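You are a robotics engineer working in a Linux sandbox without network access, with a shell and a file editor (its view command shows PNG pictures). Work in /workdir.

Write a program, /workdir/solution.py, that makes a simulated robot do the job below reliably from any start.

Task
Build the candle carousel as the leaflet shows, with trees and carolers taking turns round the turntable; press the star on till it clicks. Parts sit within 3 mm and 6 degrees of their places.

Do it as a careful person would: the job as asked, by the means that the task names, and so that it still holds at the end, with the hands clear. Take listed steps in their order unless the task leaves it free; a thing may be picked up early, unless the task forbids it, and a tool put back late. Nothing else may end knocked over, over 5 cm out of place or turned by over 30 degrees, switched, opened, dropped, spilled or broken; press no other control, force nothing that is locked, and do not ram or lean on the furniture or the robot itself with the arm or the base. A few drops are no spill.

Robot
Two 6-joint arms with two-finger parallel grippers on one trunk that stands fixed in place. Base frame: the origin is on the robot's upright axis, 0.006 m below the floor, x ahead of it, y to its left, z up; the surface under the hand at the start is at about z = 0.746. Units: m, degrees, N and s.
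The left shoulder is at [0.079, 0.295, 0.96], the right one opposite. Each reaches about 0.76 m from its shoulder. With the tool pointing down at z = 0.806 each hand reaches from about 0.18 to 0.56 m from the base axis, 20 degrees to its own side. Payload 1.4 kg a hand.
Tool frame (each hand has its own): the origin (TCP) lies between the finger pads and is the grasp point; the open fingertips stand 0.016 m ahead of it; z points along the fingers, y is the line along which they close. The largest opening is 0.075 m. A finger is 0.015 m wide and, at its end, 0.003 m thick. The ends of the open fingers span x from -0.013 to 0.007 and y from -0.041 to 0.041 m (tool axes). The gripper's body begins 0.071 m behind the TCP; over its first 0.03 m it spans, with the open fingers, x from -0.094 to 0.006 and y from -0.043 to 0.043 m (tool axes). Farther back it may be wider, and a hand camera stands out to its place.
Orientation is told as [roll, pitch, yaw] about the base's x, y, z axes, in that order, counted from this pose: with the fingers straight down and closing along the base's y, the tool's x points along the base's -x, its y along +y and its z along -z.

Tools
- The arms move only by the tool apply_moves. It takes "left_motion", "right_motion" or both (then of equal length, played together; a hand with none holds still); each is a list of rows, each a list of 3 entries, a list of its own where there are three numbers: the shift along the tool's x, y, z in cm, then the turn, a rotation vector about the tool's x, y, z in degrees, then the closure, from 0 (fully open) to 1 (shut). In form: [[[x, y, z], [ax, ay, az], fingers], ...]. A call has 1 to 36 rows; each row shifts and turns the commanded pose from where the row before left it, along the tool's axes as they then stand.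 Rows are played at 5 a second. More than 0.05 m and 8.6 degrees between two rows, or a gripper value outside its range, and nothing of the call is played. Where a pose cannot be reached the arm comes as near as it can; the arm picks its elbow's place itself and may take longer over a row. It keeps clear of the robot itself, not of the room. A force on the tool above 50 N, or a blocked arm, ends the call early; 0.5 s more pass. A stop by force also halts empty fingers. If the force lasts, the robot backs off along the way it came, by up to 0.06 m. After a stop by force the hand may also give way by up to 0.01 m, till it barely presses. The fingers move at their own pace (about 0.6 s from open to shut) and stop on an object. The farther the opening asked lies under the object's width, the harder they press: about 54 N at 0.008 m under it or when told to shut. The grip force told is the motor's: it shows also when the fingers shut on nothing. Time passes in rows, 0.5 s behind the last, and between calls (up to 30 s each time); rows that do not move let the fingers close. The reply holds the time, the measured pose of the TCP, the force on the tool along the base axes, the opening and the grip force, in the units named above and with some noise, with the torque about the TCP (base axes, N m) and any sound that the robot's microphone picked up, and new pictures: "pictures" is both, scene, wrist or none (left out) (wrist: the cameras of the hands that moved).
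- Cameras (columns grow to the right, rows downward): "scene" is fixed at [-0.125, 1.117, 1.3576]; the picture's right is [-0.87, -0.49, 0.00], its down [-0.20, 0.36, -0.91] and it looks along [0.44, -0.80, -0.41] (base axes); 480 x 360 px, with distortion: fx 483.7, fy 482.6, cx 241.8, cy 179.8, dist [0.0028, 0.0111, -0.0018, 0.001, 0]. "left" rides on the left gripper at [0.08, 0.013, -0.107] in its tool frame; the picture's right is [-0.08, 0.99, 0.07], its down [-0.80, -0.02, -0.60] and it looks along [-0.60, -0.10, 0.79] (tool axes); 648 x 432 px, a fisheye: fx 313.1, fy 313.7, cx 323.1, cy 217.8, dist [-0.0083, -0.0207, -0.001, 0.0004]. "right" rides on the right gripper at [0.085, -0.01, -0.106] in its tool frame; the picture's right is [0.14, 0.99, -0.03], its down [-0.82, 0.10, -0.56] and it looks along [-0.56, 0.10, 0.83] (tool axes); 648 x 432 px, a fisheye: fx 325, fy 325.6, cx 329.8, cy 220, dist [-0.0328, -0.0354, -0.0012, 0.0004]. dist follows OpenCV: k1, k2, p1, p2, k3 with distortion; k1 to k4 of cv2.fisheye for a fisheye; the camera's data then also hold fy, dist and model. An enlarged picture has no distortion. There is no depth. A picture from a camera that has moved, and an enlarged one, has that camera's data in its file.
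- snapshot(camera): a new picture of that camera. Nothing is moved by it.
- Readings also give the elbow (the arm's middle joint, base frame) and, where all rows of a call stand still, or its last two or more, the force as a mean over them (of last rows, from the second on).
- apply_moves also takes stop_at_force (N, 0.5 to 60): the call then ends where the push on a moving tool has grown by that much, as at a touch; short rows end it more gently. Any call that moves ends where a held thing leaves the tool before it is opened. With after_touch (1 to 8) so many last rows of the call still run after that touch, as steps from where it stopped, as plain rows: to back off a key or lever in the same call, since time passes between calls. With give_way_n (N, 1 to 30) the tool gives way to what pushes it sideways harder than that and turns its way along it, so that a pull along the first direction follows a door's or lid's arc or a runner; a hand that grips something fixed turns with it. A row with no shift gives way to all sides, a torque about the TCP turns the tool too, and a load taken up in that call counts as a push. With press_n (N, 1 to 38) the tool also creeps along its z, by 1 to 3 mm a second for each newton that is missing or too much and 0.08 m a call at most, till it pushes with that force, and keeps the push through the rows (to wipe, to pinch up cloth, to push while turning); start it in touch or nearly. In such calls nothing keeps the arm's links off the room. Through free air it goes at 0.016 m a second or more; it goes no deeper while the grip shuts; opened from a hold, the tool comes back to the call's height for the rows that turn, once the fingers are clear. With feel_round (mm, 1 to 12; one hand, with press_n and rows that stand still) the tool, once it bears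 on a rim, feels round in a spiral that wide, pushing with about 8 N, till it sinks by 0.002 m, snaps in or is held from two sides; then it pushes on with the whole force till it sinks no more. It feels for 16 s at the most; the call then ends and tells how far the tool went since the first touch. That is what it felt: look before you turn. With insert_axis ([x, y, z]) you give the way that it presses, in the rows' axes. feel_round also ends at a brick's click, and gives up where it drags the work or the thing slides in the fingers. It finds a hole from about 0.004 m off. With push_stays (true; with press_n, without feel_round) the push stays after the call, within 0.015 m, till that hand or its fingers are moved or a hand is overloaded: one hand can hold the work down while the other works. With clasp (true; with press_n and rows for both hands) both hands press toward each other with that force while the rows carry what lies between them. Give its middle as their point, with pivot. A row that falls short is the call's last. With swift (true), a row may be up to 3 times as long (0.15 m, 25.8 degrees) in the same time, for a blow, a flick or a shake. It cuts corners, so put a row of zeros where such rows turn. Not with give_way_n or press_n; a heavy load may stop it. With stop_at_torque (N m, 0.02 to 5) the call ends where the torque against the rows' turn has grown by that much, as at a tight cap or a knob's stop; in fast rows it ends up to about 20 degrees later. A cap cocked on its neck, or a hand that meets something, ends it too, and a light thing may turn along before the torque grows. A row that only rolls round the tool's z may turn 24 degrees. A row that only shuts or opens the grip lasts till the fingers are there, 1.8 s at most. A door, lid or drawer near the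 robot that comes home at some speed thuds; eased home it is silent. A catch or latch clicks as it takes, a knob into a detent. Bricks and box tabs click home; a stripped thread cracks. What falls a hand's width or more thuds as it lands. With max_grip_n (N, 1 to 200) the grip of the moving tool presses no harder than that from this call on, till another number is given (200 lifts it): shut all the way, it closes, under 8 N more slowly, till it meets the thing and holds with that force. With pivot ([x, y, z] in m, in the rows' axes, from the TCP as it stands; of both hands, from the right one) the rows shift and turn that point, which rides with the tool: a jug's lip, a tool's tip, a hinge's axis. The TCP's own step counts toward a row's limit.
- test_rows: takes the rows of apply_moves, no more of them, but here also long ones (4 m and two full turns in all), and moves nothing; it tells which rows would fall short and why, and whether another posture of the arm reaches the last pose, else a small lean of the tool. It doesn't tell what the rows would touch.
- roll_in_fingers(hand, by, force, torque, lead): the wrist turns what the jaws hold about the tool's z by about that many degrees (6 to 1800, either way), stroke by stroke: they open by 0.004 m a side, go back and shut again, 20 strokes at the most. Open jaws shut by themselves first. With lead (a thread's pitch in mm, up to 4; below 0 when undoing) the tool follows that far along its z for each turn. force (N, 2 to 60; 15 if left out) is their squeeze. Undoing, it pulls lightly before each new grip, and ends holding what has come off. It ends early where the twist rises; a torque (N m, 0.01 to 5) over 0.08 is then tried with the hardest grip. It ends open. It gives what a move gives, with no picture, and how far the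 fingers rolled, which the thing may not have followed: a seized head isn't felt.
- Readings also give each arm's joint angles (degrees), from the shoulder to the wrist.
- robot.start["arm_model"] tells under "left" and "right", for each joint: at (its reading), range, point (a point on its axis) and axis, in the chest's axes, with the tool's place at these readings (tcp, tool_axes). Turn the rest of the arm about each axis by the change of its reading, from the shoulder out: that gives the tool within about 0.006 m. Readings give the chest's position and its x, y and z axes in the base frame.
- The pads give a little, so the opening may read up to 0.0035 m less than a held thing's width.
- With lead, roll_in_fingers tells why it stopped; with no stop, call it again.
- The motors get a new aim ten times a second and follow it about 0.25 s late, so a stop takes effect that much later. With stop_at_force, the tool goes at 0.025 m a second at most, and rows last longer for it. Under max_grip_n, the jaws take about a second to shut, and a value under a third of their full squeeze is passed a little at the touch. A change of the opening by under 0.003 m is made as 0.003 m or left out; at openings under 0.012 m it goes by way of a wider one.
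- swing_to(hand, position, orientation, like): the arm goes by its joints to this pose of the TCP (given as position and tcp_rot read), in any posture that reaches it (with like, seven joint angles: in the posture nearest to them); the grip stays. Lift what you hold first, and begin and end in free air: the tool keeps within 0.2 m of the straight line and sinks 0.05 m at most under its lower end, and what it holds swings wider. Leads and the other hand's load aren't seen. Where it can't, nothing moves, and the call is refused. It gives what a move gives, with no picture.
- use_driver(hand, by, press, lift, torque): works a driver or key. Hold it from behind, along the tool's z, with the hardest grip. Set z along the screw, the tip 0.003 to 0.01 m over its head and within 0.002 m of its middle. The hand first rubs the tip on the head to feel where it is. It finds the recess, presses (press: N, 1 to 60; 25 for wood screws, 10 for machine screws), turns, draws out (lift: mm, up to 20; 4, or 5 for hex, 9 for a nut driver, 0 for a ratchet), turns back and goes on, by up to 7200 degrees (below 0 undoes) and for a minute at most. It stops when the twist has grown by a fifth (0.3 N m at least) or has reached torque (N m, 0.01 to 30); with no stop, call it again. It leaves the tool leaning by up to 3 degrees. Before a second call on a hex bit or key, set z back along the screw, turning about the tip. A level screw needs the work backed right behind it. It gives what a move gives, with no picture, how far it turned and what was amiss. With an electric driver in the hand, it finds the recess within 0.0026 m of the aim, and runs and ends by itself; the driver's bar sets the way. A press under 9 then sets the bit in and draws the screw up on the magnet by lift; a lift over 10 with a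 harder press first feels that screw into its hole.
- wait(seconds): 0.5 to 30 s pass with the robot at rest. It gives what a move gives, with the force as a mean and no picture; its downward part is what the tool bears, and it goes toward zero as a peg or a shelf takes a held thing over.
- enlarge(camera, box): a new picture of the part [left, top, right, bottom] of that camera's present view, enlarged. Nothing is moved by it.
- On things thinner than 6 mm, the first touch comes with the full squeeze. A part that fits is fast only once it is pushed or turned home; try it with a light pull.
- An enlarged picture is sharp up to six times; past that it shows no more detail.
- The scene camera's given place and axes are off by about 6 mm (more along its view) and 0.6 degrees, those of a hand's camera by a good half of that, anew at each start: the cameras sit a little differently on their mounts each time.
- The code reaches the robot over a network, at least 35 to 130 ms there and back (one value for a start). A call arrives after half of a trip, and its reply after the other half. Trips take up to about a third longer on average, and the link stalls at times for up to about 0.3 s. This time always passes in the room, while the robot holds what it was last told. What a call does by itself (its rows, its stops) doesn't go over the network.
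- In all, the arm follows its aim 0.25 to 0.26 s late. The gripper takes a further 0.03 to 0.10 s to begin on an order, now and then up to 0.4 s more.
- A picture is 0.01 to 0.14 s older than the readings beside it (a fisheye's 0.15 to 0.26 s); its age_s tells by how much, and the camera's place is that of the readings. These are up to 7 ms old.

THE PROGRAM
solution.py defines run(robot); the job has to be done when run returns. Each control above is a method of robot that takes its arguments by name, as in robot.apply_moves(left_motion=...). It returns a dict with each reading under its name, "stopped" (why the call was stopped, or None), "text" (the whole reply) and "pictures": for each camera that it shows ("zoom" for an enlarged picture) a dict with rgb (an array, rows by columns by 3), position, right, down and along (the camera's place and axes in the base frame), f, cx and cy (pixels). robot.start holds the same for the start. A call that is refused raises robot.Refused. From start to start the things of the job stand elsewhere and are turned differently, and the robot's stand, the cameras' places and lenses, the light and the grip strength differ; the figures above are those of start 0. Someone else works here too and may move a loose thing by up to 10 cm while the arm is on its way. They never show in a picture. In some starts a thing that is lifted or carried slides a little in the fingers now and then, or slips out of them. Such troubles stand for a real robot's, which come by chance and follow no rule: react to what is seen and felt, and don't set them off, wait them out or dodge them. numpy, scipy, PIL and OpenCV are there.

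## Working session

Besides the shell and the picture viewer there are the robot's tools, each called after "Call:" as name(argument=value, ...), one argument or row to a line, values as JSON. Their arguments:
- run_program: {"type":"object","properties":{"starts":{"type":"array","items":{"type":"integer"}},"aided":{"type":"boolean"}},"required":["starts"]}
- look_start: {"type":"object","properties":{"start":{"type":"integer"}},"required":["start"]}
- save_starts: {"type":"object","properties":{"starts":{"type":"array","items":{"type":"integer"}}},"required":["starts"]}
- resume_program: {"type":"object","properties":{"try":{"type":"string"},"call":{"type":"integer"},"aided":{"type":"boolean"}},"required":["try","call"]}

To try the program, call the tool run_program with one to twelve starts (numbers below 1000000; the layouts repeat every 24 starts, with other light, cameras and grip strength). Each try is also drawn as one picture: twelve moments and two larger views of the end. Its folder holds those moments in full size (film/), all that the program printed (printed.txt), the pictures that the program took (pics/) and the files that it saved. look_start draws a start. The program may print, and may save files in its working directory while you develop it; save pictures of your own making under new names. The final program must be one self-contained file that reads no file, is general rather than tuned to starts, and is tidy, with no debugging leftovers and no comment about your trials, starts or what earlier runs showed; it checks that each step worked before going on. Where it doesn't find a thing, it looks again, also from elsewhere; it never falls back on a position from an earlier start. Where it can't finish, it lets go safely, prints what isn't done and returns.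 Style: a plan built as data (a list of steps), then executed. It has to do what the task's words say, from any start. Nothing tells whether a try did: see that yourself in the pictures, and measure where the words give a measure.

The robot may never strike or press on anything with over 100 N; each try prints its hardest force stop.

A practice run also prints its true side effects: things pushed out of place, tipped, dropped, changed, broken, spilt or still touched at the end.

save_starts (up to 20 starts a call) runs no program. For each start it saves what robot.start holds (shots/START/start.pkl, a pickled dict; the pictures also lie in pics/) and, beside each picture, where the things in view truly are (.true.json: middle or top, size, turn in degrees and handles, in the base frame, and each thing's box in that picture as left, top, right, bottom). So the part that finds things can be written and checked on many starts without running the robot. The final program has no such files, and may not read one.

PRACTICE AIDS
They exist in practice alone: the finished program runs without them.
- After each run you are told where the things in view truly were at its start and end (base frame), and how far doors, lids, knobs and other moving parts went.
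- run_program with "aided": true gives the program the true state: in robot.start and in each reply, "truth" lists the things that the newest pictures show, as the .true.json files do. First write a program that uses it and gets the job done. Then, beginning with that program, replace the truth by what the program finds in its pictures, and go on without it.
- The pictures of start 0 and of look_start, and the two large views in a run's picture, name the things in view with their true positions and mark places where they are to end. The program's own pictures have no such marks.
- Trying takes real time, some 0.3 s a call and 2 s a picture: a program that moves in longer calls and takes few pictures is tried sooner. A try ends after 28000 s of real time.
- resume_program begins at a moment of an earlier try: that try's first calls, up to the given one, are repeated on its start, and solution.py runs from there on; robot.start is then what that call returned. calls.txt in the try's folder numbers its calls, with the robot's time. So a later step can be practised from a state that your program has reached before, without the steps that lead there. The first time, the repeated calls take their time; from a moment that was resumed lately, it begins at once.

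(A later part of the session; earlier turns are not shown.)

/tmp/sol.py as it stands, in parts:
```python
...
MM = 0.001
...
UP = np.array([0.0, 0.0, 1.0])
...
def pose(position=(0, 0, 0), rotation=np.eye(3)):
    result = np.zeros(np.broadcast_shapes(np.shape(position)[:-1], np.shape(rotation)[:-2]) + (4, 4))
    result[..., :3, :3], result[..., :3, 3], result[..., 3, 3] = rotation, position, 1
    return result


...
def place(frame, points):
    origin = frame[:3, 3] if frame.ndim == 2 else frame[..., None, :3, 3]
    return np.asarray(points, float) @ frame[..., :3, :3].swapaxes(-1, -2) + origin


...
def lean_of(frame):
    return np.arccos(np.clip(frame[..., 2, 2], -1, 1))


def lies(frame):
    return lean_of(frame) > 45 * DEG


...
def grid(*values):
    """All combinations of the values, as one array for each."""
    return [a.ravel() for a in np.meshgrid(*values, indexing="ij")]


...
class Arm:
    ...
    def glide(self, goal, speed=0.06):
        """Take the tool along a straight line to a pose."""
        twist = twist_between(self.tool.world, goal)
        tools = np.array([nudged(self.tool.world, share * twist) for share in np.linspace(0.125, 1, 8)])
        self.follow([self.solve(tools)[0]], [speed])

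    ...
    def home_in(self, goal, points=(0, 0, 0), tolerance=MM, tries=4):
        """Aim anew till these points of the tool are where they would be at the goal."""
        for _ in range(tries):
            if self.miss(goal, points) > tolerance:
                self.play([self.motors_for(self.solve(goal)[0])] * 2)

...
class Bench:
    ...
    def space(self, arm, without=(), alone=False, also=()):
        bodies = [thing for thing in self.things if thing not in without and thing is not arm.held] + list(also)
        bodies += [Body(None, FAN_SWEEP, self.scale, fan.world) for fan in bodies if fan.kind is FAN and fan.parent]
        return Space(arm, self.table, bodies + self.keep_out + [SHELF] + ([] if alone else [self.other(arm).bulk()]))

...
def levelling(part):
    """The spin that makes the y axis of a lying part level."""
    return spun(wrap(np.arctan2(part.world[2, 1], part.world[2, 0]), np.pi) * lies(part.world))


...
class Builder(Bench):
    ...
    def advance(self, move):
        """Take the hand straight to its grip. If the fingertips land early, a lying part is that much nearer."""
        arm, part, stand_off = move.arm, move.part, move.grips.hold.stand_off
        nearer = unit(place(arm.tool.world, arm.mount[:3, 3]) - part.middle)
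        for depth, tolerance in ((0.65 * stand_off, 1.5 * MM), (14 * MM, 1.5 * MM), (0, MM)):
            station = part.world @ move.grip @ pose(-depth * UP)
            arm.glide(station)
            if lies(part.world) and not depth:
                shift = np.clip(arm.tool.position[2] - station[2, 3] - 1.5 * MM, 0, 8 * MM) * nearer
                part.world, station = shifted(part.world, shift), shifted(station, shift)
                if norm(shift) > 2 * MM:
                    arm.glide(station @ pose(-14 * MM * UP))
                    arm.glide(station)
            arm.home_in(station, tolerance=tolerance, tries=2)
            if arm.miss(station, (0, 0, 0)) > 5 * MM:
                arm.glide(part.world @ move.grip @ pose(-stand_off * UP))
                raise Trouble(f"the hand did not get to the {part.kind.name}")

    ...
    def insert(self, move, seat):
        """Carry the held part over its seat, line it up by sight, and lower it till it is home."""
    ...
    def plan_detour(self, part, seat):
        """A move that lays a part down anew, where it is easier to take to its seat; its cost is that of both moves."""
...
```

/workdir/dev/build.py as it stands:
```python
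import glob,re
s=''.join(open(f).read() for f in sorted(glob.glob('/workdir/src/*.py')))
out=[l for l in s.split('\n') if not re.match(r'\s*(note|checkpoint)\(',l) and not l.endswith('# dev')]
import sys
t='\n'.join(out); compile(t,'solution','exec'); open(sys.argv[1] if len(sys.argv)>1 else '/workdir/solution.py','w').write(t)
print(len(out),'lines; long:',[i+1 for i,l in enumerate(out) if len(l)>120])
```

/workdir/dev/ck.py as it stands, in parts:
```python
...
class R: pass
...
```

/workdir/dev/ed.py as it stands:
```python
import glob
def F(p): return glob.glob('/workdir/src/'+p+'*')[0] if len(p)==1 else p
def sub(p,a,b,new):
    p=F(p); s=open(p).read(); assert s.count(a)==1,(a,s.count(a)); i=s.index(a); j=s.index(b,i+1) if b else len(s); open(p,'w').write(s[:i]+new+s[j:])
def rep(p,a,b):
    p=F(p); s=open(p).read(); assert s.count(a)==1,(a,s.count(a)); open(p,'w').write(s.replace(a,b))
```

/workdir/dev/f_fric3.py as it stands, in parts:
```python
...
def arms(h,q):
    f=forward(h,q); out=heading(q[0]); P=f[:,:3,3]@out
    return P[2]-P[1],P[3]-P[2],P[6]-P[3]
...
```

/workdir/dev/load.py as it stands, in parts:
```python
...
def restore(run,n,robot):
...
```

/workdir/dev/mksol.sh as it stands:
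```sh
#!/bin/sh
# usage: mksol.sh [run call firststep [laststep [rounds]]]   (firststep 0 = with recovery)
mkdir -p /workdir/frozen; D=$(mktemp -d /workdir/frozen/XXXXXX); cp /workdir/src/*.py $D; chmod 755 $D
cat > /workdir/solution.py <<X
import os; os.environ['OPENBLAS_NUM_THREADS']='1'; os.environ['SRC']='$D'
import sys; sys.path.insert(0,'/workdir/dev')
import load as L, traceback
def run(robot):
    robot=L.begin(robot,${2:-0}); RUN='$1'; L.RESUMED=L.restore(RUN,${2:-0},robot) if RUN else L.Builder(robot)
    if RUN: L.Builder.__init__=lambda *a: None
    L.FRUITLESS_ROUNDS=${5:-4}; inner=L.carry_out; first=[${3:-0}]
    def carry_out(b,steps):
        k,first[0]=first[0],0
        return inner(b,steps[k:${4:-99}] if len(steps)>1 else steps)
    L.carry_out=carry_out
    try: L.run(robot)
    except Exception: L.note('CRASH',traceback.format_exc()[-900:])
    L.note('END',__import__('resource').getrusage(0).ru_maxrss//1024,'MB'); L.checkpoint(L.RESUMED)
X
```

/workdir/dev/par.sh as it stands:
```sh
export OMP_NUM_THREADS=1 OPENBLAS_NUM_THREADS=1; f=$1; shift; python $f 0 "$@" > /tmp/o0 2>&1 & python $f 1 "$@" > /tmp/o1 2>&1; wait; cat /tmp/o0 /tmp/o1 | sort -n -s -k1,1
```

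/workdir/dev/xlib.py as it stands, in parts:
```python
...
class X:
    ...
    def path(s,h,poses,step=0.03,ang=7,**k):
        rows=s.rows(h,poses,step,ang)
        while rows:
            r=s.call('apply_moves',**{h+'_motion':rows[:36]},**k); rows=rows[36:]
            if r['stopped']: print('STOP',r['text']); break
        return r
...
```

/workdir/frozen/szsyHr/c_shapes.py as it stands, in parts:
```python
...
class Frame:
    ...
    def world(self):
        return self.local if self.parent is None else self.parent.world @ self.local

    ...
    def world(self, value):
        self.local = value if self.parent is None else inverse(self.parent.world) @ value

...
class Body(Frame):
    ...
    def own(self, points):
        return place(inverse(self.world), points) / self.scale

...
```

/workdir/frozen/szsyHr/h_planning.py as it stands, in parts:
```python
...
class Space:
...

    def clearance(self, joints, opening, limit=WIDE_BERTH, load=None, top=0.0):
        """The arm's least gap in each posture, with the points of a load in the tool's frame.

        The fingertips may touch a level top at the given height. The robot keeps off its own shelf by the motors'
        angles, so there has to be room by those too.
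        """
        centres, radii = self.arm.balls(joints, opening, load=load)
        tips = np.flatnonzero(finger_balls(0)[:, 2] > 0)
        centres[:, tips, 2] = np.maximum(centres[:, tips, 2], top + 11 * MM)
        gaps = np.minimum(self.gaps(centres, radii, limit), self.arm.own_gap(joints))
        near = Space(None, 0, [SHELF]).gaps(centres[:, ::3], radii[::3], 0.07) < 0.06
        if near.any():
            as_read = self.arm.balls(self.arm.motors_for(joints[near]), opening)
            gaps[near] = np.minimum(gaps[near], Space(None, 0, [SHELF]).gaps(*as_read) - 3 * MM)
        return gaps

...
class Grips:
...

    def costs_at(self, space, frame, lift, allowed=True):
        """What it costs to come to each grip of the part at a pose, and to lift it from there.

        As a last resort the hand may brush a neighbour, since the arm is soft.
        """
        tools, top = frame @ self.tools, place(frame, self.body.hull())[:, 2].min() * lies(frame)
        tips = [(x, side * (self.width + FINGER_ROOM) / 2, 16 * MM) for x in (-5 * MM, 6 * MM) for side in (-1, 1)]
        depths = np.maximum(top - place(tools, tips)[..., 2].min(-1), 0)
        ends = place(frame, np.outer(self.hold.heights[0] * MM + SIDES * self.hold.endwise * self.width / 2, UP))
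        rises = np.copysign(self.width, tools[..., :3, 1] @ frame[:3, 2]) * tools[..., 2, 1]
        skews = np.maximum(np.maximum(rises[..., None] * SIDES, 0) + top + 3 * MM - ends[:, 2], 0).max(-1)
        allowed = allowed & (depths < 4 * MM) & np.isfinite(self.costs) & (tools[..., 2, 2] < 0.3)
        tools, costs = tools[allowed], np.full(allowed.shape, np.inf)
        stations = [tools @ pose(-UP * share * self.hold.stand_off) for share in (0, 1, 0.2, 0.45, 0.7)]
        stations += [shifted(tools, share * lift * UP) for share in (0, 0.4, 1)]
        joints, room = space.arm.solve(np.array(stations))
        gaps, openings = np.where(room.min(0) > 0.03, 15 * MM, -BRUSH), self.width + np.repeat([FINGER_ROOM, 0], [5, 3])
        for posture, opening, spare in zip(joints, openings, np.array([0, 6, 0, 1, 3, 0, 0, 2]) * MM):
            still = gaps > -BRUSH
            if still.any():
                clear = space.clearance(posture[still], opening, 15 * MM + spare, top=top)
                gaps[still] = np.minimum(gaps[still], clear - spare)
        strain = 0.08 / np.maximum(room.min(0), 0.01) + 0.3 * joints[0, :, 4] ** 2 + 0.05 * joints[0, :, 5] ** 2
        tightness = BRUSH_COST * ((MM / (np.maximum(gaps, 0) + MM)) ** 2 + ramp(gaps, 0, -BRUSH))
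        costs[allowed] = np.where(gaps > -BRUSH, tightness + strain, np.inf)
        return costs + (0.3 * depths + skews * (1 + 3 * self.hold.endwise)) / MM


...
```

View /tmp/m.png

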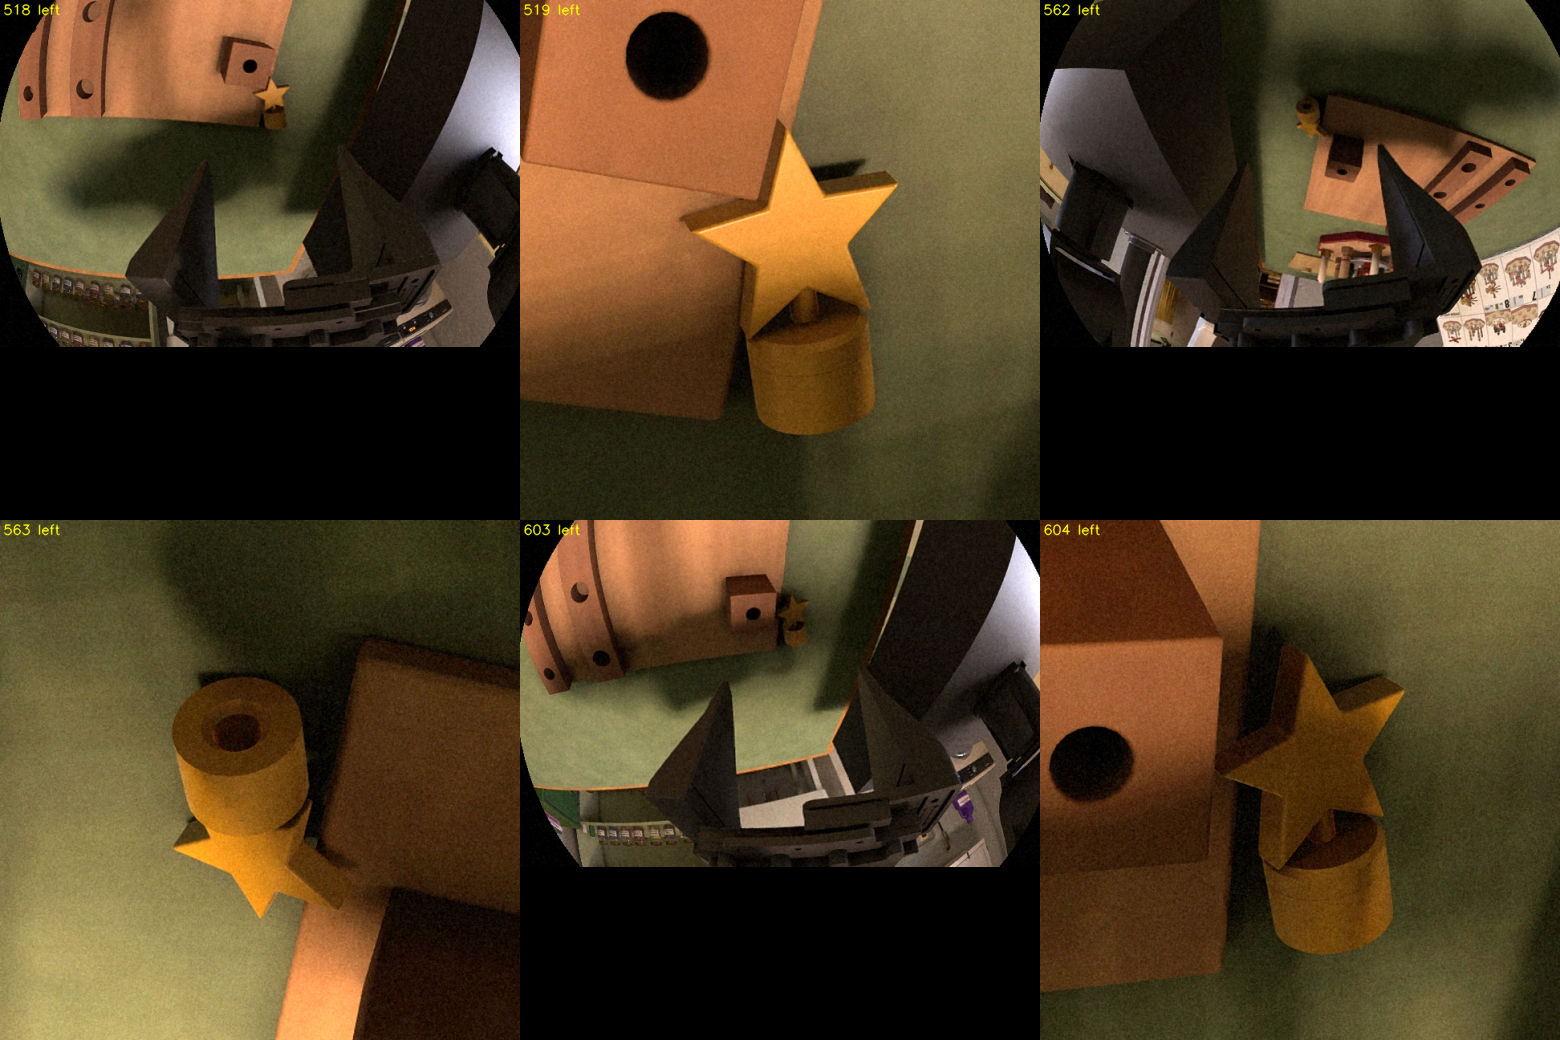

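```bash
cd /workdir/dev && sed -n '/^class Body/,$p' ../src/c_shapes.py | head -70; python - <<'E'
from ed import *
sub('h','''        tools, top = frame @ self.tools, place(frame''','''        allowed = allowed & (depths''','''        tools, top = frame @ self.tools, place(frame, self.body.hull())[:, 2].min() * lies(frame)
        footing = self.footing_costs(space, frame) if lies(frame) else 0
''')
rep('h','allowed = allowed & (depths < 4 * MM) & np.isfinite(self.costs) &','allowed = allowed & np.isfinite(self.costs + footing) &')
rep('h','return costs + (0.3 * depths + skews * (1 + 3 * self.hold.endwise)) / MM','return costs + footing')
rep('h','''    def costs_at(self''','''    def footing_costs(self, space, frame):
        """What it costs that fingertips land beside a lying part too early, and so take it too high."""
        hull, tools, hold = place(frame, self.body.hull()), frame @ self.tools, self.hold
        lowest = hull[hull[:, 2].argmin()]
        tips = place(tools, np.c_[tuple(grid((-5 * MM, 6 * MM), SIDES * (self.width + FINGER_ROOM) / 2, [16 * MM]))])
        floors = lowest[2] + np.maximum(space.board_under(tips) - space.board_under(lowest), 0)
        depths = np.maximum(floors - tips[..., 2], 0).max(-1)
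        rises = SIDES * self.width / 2 * tools[..., 2, 1:2]
        landed = rises + (floors - np.tile(rises, 2)).max(-1, keepdims=True)
        along = hold.heights[0] * MM + hold.endwise * SIDES * self.width / 2 * np.sign(self.tools[..., 2, 1:2])
        shortfalls = np.maximum(landed + 3 * MM - frame[2, 3] - along * frame[2, 2], 0).max(-1)
        return np.where(depths < 4 * MM, 0.3 * depths + (1 + 3 * hold.endwise) * shortfalls, np.inf) / MM

    def costs_at(self''')
rep('h','''    def clearance(self''','''    def board_under(self, points):
        """The thickness of the rack's board at those of the points that are over it."""
        reach = RACK.solids[0].corners.max(0)
        return reach[2] * sum((np.abs(body.own(points)[..., :2]) < reach[:2] + MM).all(-1)
                              for body, *_ in self.bodies if body.kind is RACK)

    def clearance(self''')
E
cat > /tmp/t2.py <<'E'
import sys; sys.path.insert(0,'/workdir/dev')
from t_why import *
for RUN,n in [('033_start128',516),('033_start128',560),('033_start128',601),('026_start56',None),('032_start92',None),('032_start119',None),('029_start68',491),('029_start71',862),('030_start95',501),('030_start95',548),('030_start75',None),('033_start130',None),('033_start131',None),('033_start132',None)][int(sys.argv[1])::2]:
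  try:
    if n is None:
        n=int([l for l in open(f'/workdir/runs/{RUN}/notes.txt') if 'STAGE star' in l or 'MOVE star' in l][0].split()[0])
    B=restore(RUN,n,R()); st=[t for t in B.things if t.kind is STAR][0]; B.tried=[]
    a=B.arms[0]; sp=B.space(a,[st],alone=True)
    cs=[float((g.costs+g.costs_at(sp,st.world@levelling(st),40*MM)).min().round(1)) for g in (grips_for(STAR,h,B.scale) for h in STAR.holds)]
    d=B.plan_detour(st,TOP); T=st.world@d.grip; a=d.arm
    tips=place(T,np.array([(0,s*(d.grips.width/2+.004),0.016) for s in(-1,1)])); low=st.hull()[st.hull()[:,2].argmin()]
    print(RUN,n,'lean',round(lean_of(st.world)/DEG),cs,'detour',round(d.cost,1),a.hand,d.grips.hold.heights,'z',T[:3,2].round(2),'\n    tips in star',(st.own(tips)/MM).round(1).tolist(),'tipz',((tips[:,2]-low[2])/MM).round(1),'board',sp.board_under(tips)/MM,sp.board_under(low)/MM,flush=True)
  except Exception as e: print(RUN,n,repr(e))
E
sh par.sh /tmp/t2.py >/dev/null; cat /tmp/o0 /tmp/o1
```

```text
class Body(Frame):
    """Solids at a pose, enlarged by scale."""

    def __init__(self, kind, solids, scale=1.0, local=None, parent=None):
        super().__init__(local, parent)
        self.kind, self.solids, self.scale = kind, solids, scale
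        self.corners = np.concatenate([solid.corners for solid in solids])

    @property
    def middle(self):
        return place(self.world, (self.corners.max(0) + self.corners.min(0)) / 2 * self.scale)

    def point(self, local_mm):
        return place(self.world, np.asarray(local_mm, float) * MM * self.scale)

    def hull(self):
        return place(self.world, self.corners * self.scale)

    def own(self, points):
        return place(inverse(self.world), points) / self.scale

    def outline(self, eye, spacing):
        eye, frame = self.own(eye), self.world
        pieces = [solid.outline(eye, spacing / self.scale) for solid in self.solids]
        points, directions, outward = (np.concatenate(a) for a in zip(*pieces))
        return place(frame, points * self.scale), directions @ frame[:3, :3].T, outward @ frame[:3, :3].T

    def hides(self, points, eye):
        points, eye = self.own(points), self.own(eye)
        rays, hidden = unit(points - eye), np.zeros(len(points), bool)
        for solid in self.solids:
            way = solid.middle - eye
            near = ~hidden & (way @ way - (rays @ way) ** 2 < (solid.extent + MM) ** 2)
            if near.any():
                hidden[near] = solid.hides(points[near], eye)
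        return hidden

    def distance(self, points, limits):
        """Distances of points from the body, cut off at their limits."""
        points, result = self.own(points), limits.copy()
        for solid in self.solids:
            near = np.flatnonzero(((points - solid.middle) ** 2).sum(1) < (solid.extent + result / self.scale) ** 2)
            for first in range(0, len(near), 10000):
                some = near[first:first + 10000]
                result[some] = np.minimum(result[some], solid.distance(points[some]) * self.scale)
        return result

    def bounds(self, margin):
        return self.hull().min(0) - margin, self.hull().max(0) + margin

    def skeleton(self):
        """A few points, in its own frame, that stand for the body."""
        points = np.concatenate([solid.outline(np.ones(3), 8 * MM)[0] for solid in self.solids]) * self.scale
        return points[peaks(points, norm(points - points.mean(0)), 12 * MM, 90)]
033_start128 516 lean 90 [46.1, 17.2, 7.4, 53.7] detour 10.2 left (6, 3) z [-0.02  0.04 -1.  ] 
    tips in star [[4.4, -13.3, 1.8], [4.8, 13.2, 1.8]] tipz [4.5 4.5] board [0. 6.] 0.0
033_start128 601 lean 94 [inf, 43.8, 9.0, 47.0] detour 12.2 left (6, 3) z [-0.33  0.3  -0.89] 
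    tips in star [[10.7, 9.1, 2.5], [-2.6, -13.8, 2.5]] tipz [1.8 8.5] board [0. 0.] 0.0
032_start92 497 lean 110 [inf, inf, 47.6, 6.6] detour 11.3 left (21.6,) z [-0.06  0.22 -0.97] 
    tips in star [[1.1, 11.7, 44.2], [6.0, -15.6, 2.4]] tipz [ 2.  10.8] board [0. 6.] 0.0
029_start68 491 lean 111 [inf, inf, 35.1, 9.8] detour 14.5 left (21.6,) z [-0.12  0.25 -0.96] 
    tips in star [[-2.5, -11.4, 44.2], [-3.6, 16.5, 2.6]] tipz [ 2.1 11.4] board [0. 6.] 0.0
030_start95 501 lean 99 [inf, 11.4, 4.4, 4.8] detour 10.3 left (6, 3) z [-0.28 -0.32 -0.9 ] 
    tips in star [[0.1, 13.9, 6.3], [6.9, -12.0, 6.3]] tipz [9.5 3.1] board [6. 6.] 6.0
030_start75 512 lean 92 [inf, 7.6, 6.9, 9.4] detour 9.8 left (6, 3) z [-0.19 -0.27 -0.94] 
    tips in star [[0.4, -14.0, 1.2], [8.0, 11.5, 1.2]] tipz [8.5 1.9] board [0. 0.] 0.0
033_start131 504 lean 90 [17.5, 6.2, 4.8, 7.0] detour 7.9 left (6, 3) z [-0.18 -0.4  -0.9 ] 
    tips in star [[2.1, -13.6, 8.7], [-9.1, 10.3, 8.7]] tipz [8.6 1.8] board [0. 0.] 0.0
033_start128 560 lean 93 [inf, 41.0, 6.3, 36.9] detour 9.7 left (6, 3) z [-0.34  0.41 -0.85] 
    tips in star [[10.2, 9.6, 1.9], [-2.1, -13.9, 1.9]] tipz [1.6 8.3] board [0. 0.] 0.0
026_start56 511 lean 90 [31.8, 8.4, 5.5, 41.6] detour 8.2 left (6, 3) z [-0.01  0.03 -1.  ] 
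    tips in star [[-3.9, 13.5, 1.8], [-5.2, -13.0, 1.8]] tipz [4.5 4.5] board [0. 6.] 0.0
032_start119 551 lean 100 [48.3, 4.2, 4.0, 4.3] detour 10.6 left (21.6,) z [-0.04 -0.25 -0.97] 
    tips in star [[7.6, 15.5, 2.2], [0.6, -11.8, 44.7]] tipz [3.5 2.6] board [6. 0.] 6.0
029_start71 862 lean 97 [inf, 21.2, 11.5, 6.5] detour 12.9 left (21.6,) z [-0.06 -0.14 -0.99] 
    tips in star [[9.5, 13.7, 1.7], [-0.3, -11.9, 44.7]] tipz [2.4 4.1] board [6. 0.] 6.0
030_start95 548 lean 88 [49.2, inf, inf, 46.9] detour 54.5 left (30,) z [-0.36 -0.39 -0.85] 
    tips in star [[-3.2, 19.0, 26.4], [-3.5, -19.0, 26.4]] tipz [6.2 6.2] board [6. 0.] 0.0
033_start130 519 lean 95 [7.3, 2.9, 2.4, 1.7] detour 5.8 left (21.6,) z [-0.09 -0.01 -1.  ] 
    tips in star [[-4.8, 0.1, 47.0], [-4.8, 0.1, -3.8]] tipz [1.3 5.5] board [0. 0.] 0.0
033_start132 487 lean 101 [32.3, 8.4, 5.8, 2.4] detour 6.9 left (21.6,) z [-0.09  0.12 -0.99] 
    tips in star [[-1.3, 0.7, 47.4], [-8.1, -1.3, -2.9]] tipz [0.9 3.9] board [0. 0.] 0.0
```

```bash
cd /workdir/dev && python - <<'E'
from ed import *
rep('j','''                    arm.glide(station @ pose(-14 * MM * UP))
''','''                    arm.glide(station @ pose(-14 * MM * UP))
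                    arm.home_in(station @ pose(-14 * MM * UP), tolerance=1.5 * MM, tries=2)
''')
E
sh par.sh t_star.py | sed 's/pos.*base \[[^]]*\]//' ; cd .. && python dev/build.py /tmp/sol.py && sh dev/mksol.sh '' '' '' '' 6
```

```text
0  l 2.4 2.4 2.2 2.9 r inf 8.5 5.7 3.8 direct 3.2 h30
1  l 3.7 2.1 2.0 2.3 r inf inf inf inf direct 6.6 h30 detour 4.8 h6
2  l 2.4 2.2 2.2 5.4 r inf 49.1 8.3 7.2 direct inf h30 detour 5.8 h9
3  l inf 3.4 3.0 20.9 r inf inf inf inf direct 15.9 h9 detour 5.9 h6
4  l 2.4 2.2 2.2 5.1 r inf inf inf inf direct 11.5 h9 detour 5.6 h6
5  l 0.7 6.6 34.5 49.8 r 7.2 45.2 inf inf direct 1.6 h30
6  l 43.9 2.8 2.5 4.7 r inf inf inf inf direct 40.2 h9 detour 5.6 h6
8  l 2.3 29.1 28.8 3.1 r inf 40.6 36.6 inf direct inf h30 detour 5.3 h30
9  l 2.5 2.4 2.4 2.9 r inf 9.0 6.4 3.6 direct 3.6 h30
10  l 7.1 2.4 2.3 1.6 r inf inf inf inf direct 9.4 h30 detour 5.9 h21
11  l 10.3 4.7 3.4 6.5 r inf inf inf inf direct 10.5 h9 detour 6.4 h6
12  l 12.5 3.2 3.0 2.2 r inf inf inf inf direct 10.3 h9 detour 6.1 h6
13 none
14  l 2.4 2.3 2.3 5.9 r inf 9.4 6.5 9.3 direct 10.7 h9 detour 5.3 h9
15  l 2.1 1.7 1.7 2.6 r inf inf inf 3.4 direct inf h30 detour 4.7 h6
16  l 2.8 12.0 38.6 inf r inf inf inf inf direct 8.4 h30 detour 4.1 h30
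17  l 2.4 2.3 2.3 2.9 r inf 54.0 52.7 19.4 direct inf h30 detour 5.5 h6
18  l 2.8 2.2 2.1 1.7 r 3.0 2.3 2.2 inf direct 43.4 h30 detour 5.4 h6
19  l 2.4 2.0 1.8 3.7 r inf 2.3 2.2 inf direct 9.2 h9 detour 5.2 h6
20  l inf 48.7 36.8 10.9 r inf inf inf inf direct inf h30 detour 22.1 h21
21  l 2.6 2.4 2.3 5.8 r 2.6 2.0 2.0 5.7 direct 10.8 h9 detour 5.5 h6
22  l 8.0 inf inf 52.9 r 0.7 1.2 1.5 6.0 direct 1.9 h30
23  l 46.4 48.2 39.3 3.3 r inf inf inf inf direct inf h30 detour 15.8 h21
2477 lines; long: []
```

Call:
run_program(
  starts=[133,134,135,136,137,152],
)

```text
start 133: the program ran to its end; ended at 903 s after 565 calls; force stops 0; side effects: none; picture: runs/034_start133/film.png
truly, at the start (base frame, m): carousel base middle [0.506, -0.023, 0.755], turned -105.0 degrees; carousel turntable middle [0.284, -0.344, 0.766], turned -136.0 degrees; green fir tree middle [0.434, 0.364, 0.766], turned 90.0 degrees; red caroler middle [0.478, 0.341, 0.764], turned -10.0 degrees; green fir tree middle [0.505, 0.377, 0.766], turned -83.0 degrees; red caroler middle [0.405, 0.241, 0.769], turned -11.0 degrees; carousel pillar middle [0.595, 0.283, 0.806], turned 161.0 degrees; carousel candle middle [0.539, 0.292, 0.778], turned -17.0 degrees; carousel pillar middle [0.586, 0.23, 0.806], turned 143.0 degrees; carousel candle middle [0.507, 0.226, 0.778], turned -165.0 degrees; carousel pillar middle [0.577, 0.176, 0.806], turned -37.0 degrees; carousel candle middle [0.522, 0.185, 0.778], turned -32.0 degrees; carousel pillar middle [0.568, 0.122, 0.806], turned -99.0 degrees; carousel candle middle [0.513, 0.132, 0.778], turned -99.0 degrees; carousel cross middle [0.346, -0.214, 0.757], turned -101.0 degrees; carousel spindle middle [0.422,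 0.265, 0.819], turned 28.0 degrees
truly, at the end (base frame, m): carousel base middle [0.387, -0.02, 0.755], turned -105.0 degrees; carousel turntable middle [0.387, -0.021, 0.778], turned -18.0 degrees; green fir tree middle [0.377, -0.049, 0.801], turned -51.0 degrees; red caroler middle [0.415, -0.03, 0.798], turned 31.0 degrees; green fir tree middle [0.396, 0.008, 0.801], turned 169.0 degrees; red caroler middle [0.359, -0.012, 0.798], turned -86.0 degrees; carousel pillar middle [0.418, -0.076, 0.817], turned 129.0 degrees; carousel candle middle [0.366, -0.098, 0.79], turned -63.0 degrees; carousel pillar middle [0.442, 0.011, 0.817], turned 144.0 degrees; carousel candle middle [0.407, 0.056, 0.79], turned 149.0 degrees; carousel pillar middle [0.355, 0.035, 0.817], turned -83.0 degrees; carousel candle middle [0.31, 0.0, 0.79], turned -64.0 degrees; carousel pillar middle [0.332, -0.052, 0.817], turned -146.0 degrees; carousel candle middle [0.463, -0.041, 0.79], turned 4.0 degrees; carousel cross middle [0.387, -0.021, 0.876], turned -15.0 degrees; carousel spindle middle [0.387, -0.021, 0.848], turned -21.0 degrees
The carousel is built.

start 134: the program ran to its end; ended at 856 s after 575 calls; force stops 0; side effects: none; picture: runs/034_start134/film.png
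truly, at the start (base frame, m): carousel base middle [0.471, -0.05, 0.748], turned -85.0 degrees; carousel turntable middle [0.319, -0.406, 0.759], turned -105.0 degrees; green fir tree middle [0.325, 0.336, 0.759], turned 62.0 degrees; red caroler middle [0.428, 0.316, 0.757], turned -87.0 degrees; green fir tree middle [0.262, 0.173, 0.759], turned 39.0 degrees; red caroler middle [0.386, 0.292, 0.762], turned -23.0 degrees; carousel pillar middle [0.534, 0.25, 0.799], turned 23.0 degrees; carousel candle middle [0.46, 0.269, 0.771], turned 15.0 degrees; carousel pillar middle [0.51, 0.21, 0.799], turned -156.0 degrees; carousel candle middle [0.454, 0.215, 0.771], turned -179.0 degrees; carousel pillar middle [0.505, 0.156, 0.799], turned -27.0 degrees; carousel candle middle [0.427, 0.153, 0.771], turned 91.0 degrees; carousel pillar middle [0.5, 0.102, 0.799], turned -95.0 degrees; carousel candle middle [0.444, 0.107, 0.771], turned -95.0 degrees; carousel cross middle [0.352, -0.305, 0.75], turned -105.0 degrees; carousel spindle middle [0.328, 0.261, 0.812], turned 52.0 degrees
truly, at the end (base frame, m): carousel base middle [0.382, -0.038, 0.748], turned -85.0 degrees; carousel turntable middle [0.383, -0.038, 0.771], turned -89.0 degrees; green fir tree middle [0.353, -0.038, 0.794], turned -100.0 degrees; red caroler middle [0.383, -0.067, 0.791], turned -100.0 degrees; green fir tree middle [0.413, -0.037, 0.794], turned -17.0 degrees; red caroler middle [0.383, -0.008, 0.791], turned -33.0 degrees; carousel pillar middle [0.334, 0.002, 0.81], turned -17.0 degrees; carousel pillar middle [0.423, 0.011, 0.81], turned 118.0 degrees; carousel candle middle [0.375, 0.041, 0.782], turned 110.0 degrees; carousel pillar middle [0.342, -0.087, 0.81], turned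 -83.0 degrees; carousel candle middle [0.39, -0.117, 0.782], turned 126.0 degrees; carousel pillar middle [0.432, -0.079, 0.81], turned -136.0 degrees; carousel candle middle [0.304, -0.045, 0.782], turned -105.0 degrees; carousel cross middle [0.383, -0.038, 0.869], turned -85.0 degrees; carousel spindle middle [0.383, -0.037, 0.841], turned 23.0 degrees; carousel fan middle [0.382, -0.037, 0.918], turned -41.0 degrees
The carousel is built.

start 135: the program ran to its end; ended at 935 s after 605 calls; force stops 0; side effects: none; picture: runs/034_start135/film.png
truly, at the start (base frame, m): carousel base middle [0.512, -0.054, 0.758], turned -103.0 degrees; carousel turntable middle [0.315, -0.402, 0.766], turned 154.0 degrees; green fir tree middle [0.462, 0.214, 0.774], turned -162.0 degrees; red caroler middle [0.452, 0.31, 0.772], turned 12.0 degrees; green fir tree middle [0.464, 0.12, 0.774], turned -103.0 degrees; red caroler middle [0.5, 0.296, 0.772], turned 180.0 degrees; carousel pillar middle [0.589, 0.272, 0.809], turned 93.0 degrees; carousel candle middle [0.553, 0.266, 0.781], turned -115.0 degrees; carousel pillar middle [0.596, 0.201, 0.809], turned 70.0 degrees; carousel candle middle [0.541, 0.213, 0.781], turned 139.0 degrees; carousel pillar middle [0.584, 0.148, 0.809], turned 165.0 degrees; carousel candle middle [0.529, 0.16, 0.781], turned 75.0 degrees; carousel pillar middle [0.572, 0.095, 0.809], turned -103.0 degrees; carousel candle middle [0.517, 0.107, 0.781], turned -103.0 degrees; carousel cross middle [0.326, -0.187, 0.76], turned 162.0 degrees; carousel spindle middle [0.44, 0.284, 0.822], turned -136.0 degrees
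truly, at the end (base frame, m): carousel base middle [0.416, -0.041, 0.758], turned -103.0 degrees; carousel turntable middle [0.416, -0.041, 0.781], turned -107.0 degrees; green fir tree middle [0.424, -0.013, 0.803], turned 107.0 degrees; red caroler middle [0.444, -0.05, 0.801], turned 68.0 degrees; green fir tree middle [0.408, -0.07, 0.803], turned -73.0 degrees; red caroler middle [0.387, -0.032, 0.801], turned 90.0 degrees; carousel pillar middle [0.449, -0.096, 0.82], turned 31.0 degrees; carousel candle middle [0.339, -0.023, 0.792], turned -161.0 degrees; carousel pillar middle [0.362, -0.075, 0.82], turned 24.0 degrees; carousel candle middle [0.434, 0.036, 0.792], turned 77.0 degrees; carousel pillar middle [0.47, -0.008, 0.82], turned 134.0 degrees; carousel candle middle [0.397, -0.119, 0.792], turned 115.0 degrees; carousel pillar middle [0.382, 0.013, 0.82], turned -118.0 degrees; carousel candle middle [0.493, -0.06, 0.792], turned 1.0 degrees; carousel cross middle [0.416, -0.042, 0.879], turned 166.0 degrees; carousel spindle middle [0.416, -0.041, 0.851], turned 177.0 degrees
Could not set out the base: the base is not where it was.
The carousel is built.

start 136: the program ran to its end; ended at 869 s after 568 calls; force stops 0; side effects: none; picture: runs/034_start136/film.png
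truly, at the start (base frame, m): carousel base middle [0.555, 0.022, 0.765], turned -83.0 degrees; carousel turntable middle [0.486, -0.361, 0.777], turned 64.0 degrees; green fir tree middle [0.392, 0.369, 0.783], turned -1.0 degrees; red caroler middle [0.457, 0.275, 0.781], turned 23.0 degrees; green fir tree middle [0.286, 0.233, 0.777], turned -104.0 degrees; red caroler middle [0.479, 0.406, 0.774], turned 156.0 degrees; carousel pillar middle [0.536, 0.368, 0.821], turned 136.0 degrees; carousel candle middle [0.474, 0.361, 0.79], turned 29.0 degrees; carousel pillar middle [0.543, 0.308, 0.821], turned 79.0 degrees; carousel candle middle [0.481, 0.301, 0.79], turned -15.0 degrees; carousel pillar middle [0.55, 0.248, 0.821], turned 11.0 degrees; carousel candle middle [0.488, 0.241, 0.79], turned 76.0 degrees; carousel pillar middle [0.557, 0.188, 0.821], turned -83.0 degrees; carousel candle middle [0.495, 0.181, 0.79], turned -83.0 degrees; carousel cross middle [0.468, -0.243, 0.767], turned -78.0 degrees; carousel spindle middle [0.358, 0.316, 0.836], turned -17.0 degrees
truly, at the end (base frame, m): carousel base middle [0.398, -0.019, 0.765], turned -83.0 degrees; carousel turntable middle [0.398, -0.02, 0.79], turned 101.0 degrees; green fir tree middle [0.365, -0.027, 0.815], turned 110.0 degrees; red caroler middle [0.392, 0.012, 0.813], turned -48.0 degrees; green fir tree middle [0.431, -0.013, 0.815], turned -127.0 degrees; red caroler middle [0.404, -0.052, 0.813], turned 134.0 degrees; carousel pillar middle [0.453, -0.063, 0.834], turned 96.0 degrees; carousel candle middle [0.31, -0.03, 0.803], turned -11.0 degrees; carousel pillar middle [0.354, -0.075, 0.834], turned 24.0 degrees; carousel candle middle [0.485, -0.009, 0.803], turned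 -54.0 degrees; carousel pillar middle [0.441, 0.036, 0.834], turned -29.0 degrees; carousel candle middle [0.388, 0.069, 0.803], turned 36.0 degrees; carousel pillar middle [0.342, 0.024, 0.834], turned -108.0 degrees; carousel candle middle [0.408, -0.107, 0.803], turned -34.0 degrees; carousel cross middle [0.398, -0.02, 0.899], turned -83.0 degrees; carousel spindle middle [0.398, -0.019, 0.868], turned -58.0 degrees
The carousel is built.

start 137: the program ran to its end; ended at 1822 s after 783 calls; force stops 0; side effects: none; picture: runs/034_start137/film.png
truly, at the start (base frame, m): carousel base middle [0.382, 0.01, 0.746], turned -88.0 degrees; carousel turntable middle [0.281, -0.349, 0.756], turned 0.0 degrees; green fir tree middle [0.258, 0.338, 0.763], turned 80.0 degrees; red caroler middle [0.202, 0.327, 0.761], turned 8.0 degrees; green fir tree middle [0.194, 0.167, 0.757], turned 82.0 degrees; red caroler middle [0.191, 0.366, 0.755], turned -106.0 degrees; carousel pillar middle [0.389, 0.33, 0.798], turned -51.0 degrees; carousel candle middle [0.332, 0.326, 0.77], turned 83.0 degrees; carousel pillar middle [0.372, 0.286, 0.798], turned 62.0 degrees; carousel candle middle [0.337, 0.271, 0.77], turned 1.0 degrees; carousel pillar middle [0.398, 0.221, 0.798], turned 113.0 degrees; carousel candle middle [0.341, 0.216, 0.77], turned -128.0 degrees; carousel pillar middle [0.402, 0.166, 0.798], turned -85.0 degrees; carousel candle middle [0.345, 0.162, 0.77], turned -85.0 degrees; carousel cross middle [0.295, -0.192, 0.748], turned 4.0 degrees; carousel spindle middle [0.222, 0.309, 0.811], turned 165.0 degrees
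truly, at the end (base frame, m): carousel base middle [0.383, 0.01, 0.746], turned -88.0 degrees; carousel turntable middle [0.383, 0.01, 0.769], turned 91.0 degrees; green fir tree middle [0.413, 0.01, 0.792], turned -26.0 degrees; red caroler middle [0.383, 0.041, 0.79], turned -124.0 degrees; green fir tree middle [0.353, 0.01, 0.792], turned -53.0 degrees; red caroler middle [0.383, -0.02, 0.79], turned 102.0 degrees; carousel pillar middle [0.339, -0.038, 0.809], turned -141.0 degrees; carousel candle middle [0.302, 0.007, 0.781], turned 68.0 degrees; carousel pillar middle [0.335, 0.054, 0.809], turned 2.0 degrees; carousel candle middle [0.38, 0.09, 0.781], turned 1.0 degrees; carousel pillar middle [0.426, 0.058, 0.809], turned 99.0 degrees; carousel candle middle [0.386, -0.07, 0.781], turned -129.0 degrees; carousel pillar middle [0.43, -0.034, 0.809], turned -116.0 degrees; carousel candle middle [0.463, 0.013, 0.781], turned -70.0 degrees; carousel cross middle [0.383, 0.01, 0.869], turned 93.0 degrees; carousel spindle middle [0.382, 0.01, 0.84], turned 164.0 degrees
Could not put the star on the fan: the star was not found.
Could not put the star on the fan: the star was not found.
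Could not put the star on the fan: the star was not found.
The carousel is built.

start 152: the program ran to its end; ended at 1004 s after 631 calls; force stops 0; side effects: none; picture: runs/034_start152/film.png
truly, at the start (base frame, m): carousel base middle [0.404, -0.007, 0.761], turned -83.0 degrees; carousel turntable middle [0.262, -0.403, 0.766], turned -73.0 degrees; green fir tree middle [0.242, 0.202, 0.778], turned -178.0 degrees; red caroler middle [0.31, 0.212, 0.776], turned -3.0 degrees; green fir tree middle [0.234, 0.381, 0.773], turned 35.0 degrees; red caroler middle [0.355, 0.36, 0.77], turned 173.0 degrees; carousel pillar middle [0.421, 0.322, 0.814], turned -148.0 degrees; carousel candle middle [0.363, 0.319, 0.785], turned -18.0 degrees; carousel pillar middle [0.425, 0.266, 0.814], turned -89.0 degrees; carousel candle middle [0.343, 0.265, 0.785], turned 158.0 degrees; carousel pillar middle [0.405, 0.212, 0.814], turned 158.0 degrees; carousel candle middle [0.369, 0.207, 0.785], turned -142.0 degrees; carousel pillar middle [0.429, 0.154, 0.814], turned -90.0 degrees; carousel candle middle [0.371, 0.152, 0.785], turned -88.0 degrees; carousel cross middle [0.314, -0.231, 0.763], turned 89.0 degrees; carousel spindle middle [0.253, 0.287, 0.827], turned -152.0 degrees
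truly, at the end (base frame, m): carousel base middle [0.388, -0.026, 0.761], turned -79.0 degrees; carousel turntable middle [0.388, -0.026, 0.785], turned 12.0 degrees; green fir tree middle [0.419, -0.02, 0.808], turned 131.0 degrees; red caroler middle [0.394, -0.056, 0.806], turned 9.0 degrees; green fir tree middle [0.358, -0.032, 0.808], turned -180.0 degrees; carousel pillar middle [0.425, 0.029, 0.825], turned 177.0 degrees; carousel candle middle [0.468, -0.011, 0.797], turned -69.0 degrees; carousel pillar middle [0.333, 0.011, 0.825], turned -139.0 degrees; carousel candle middle [0.373, 0.055, 0.797], turned 153.0 degrees; carousel pillar middle [0.351, -0.08, 0.825], turned 108.0 degrees; carousel candle middle [0.307, -0.041, 0.797], turned -162.0 degrees; carousel pillar middle [0.442, -0.063, 0.825], turned -154.0 degrees; carousel candle middle [0.403, -0.106, 0.797], turned -63.0 degrees; carousel cross middle [0.388, -0.026, 0.886], turned 11.0 degrees; carousel spindle middle [0.388, -0.027, 0.857], turned 129.0 degrees; carousel fan middle [0.388, -0.027, 0.937], turned -34.0 degrees
/workdir/frozen/9ep4z1/j_handling.py:377: RuntimeWarning: invalid value encountered in arccos
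  note("MOVE", seat.kind.name, seat.at, move.arm.hand, move.cost, "tilt", np.arccos(-move.grip[2, 2]) / DEG, move.grips.hold.heights)
Could not put the star on the fan: there is no room to grip the star.
Could not put the star on the fan: there is no room to grip the star.
The carousel is built.
```

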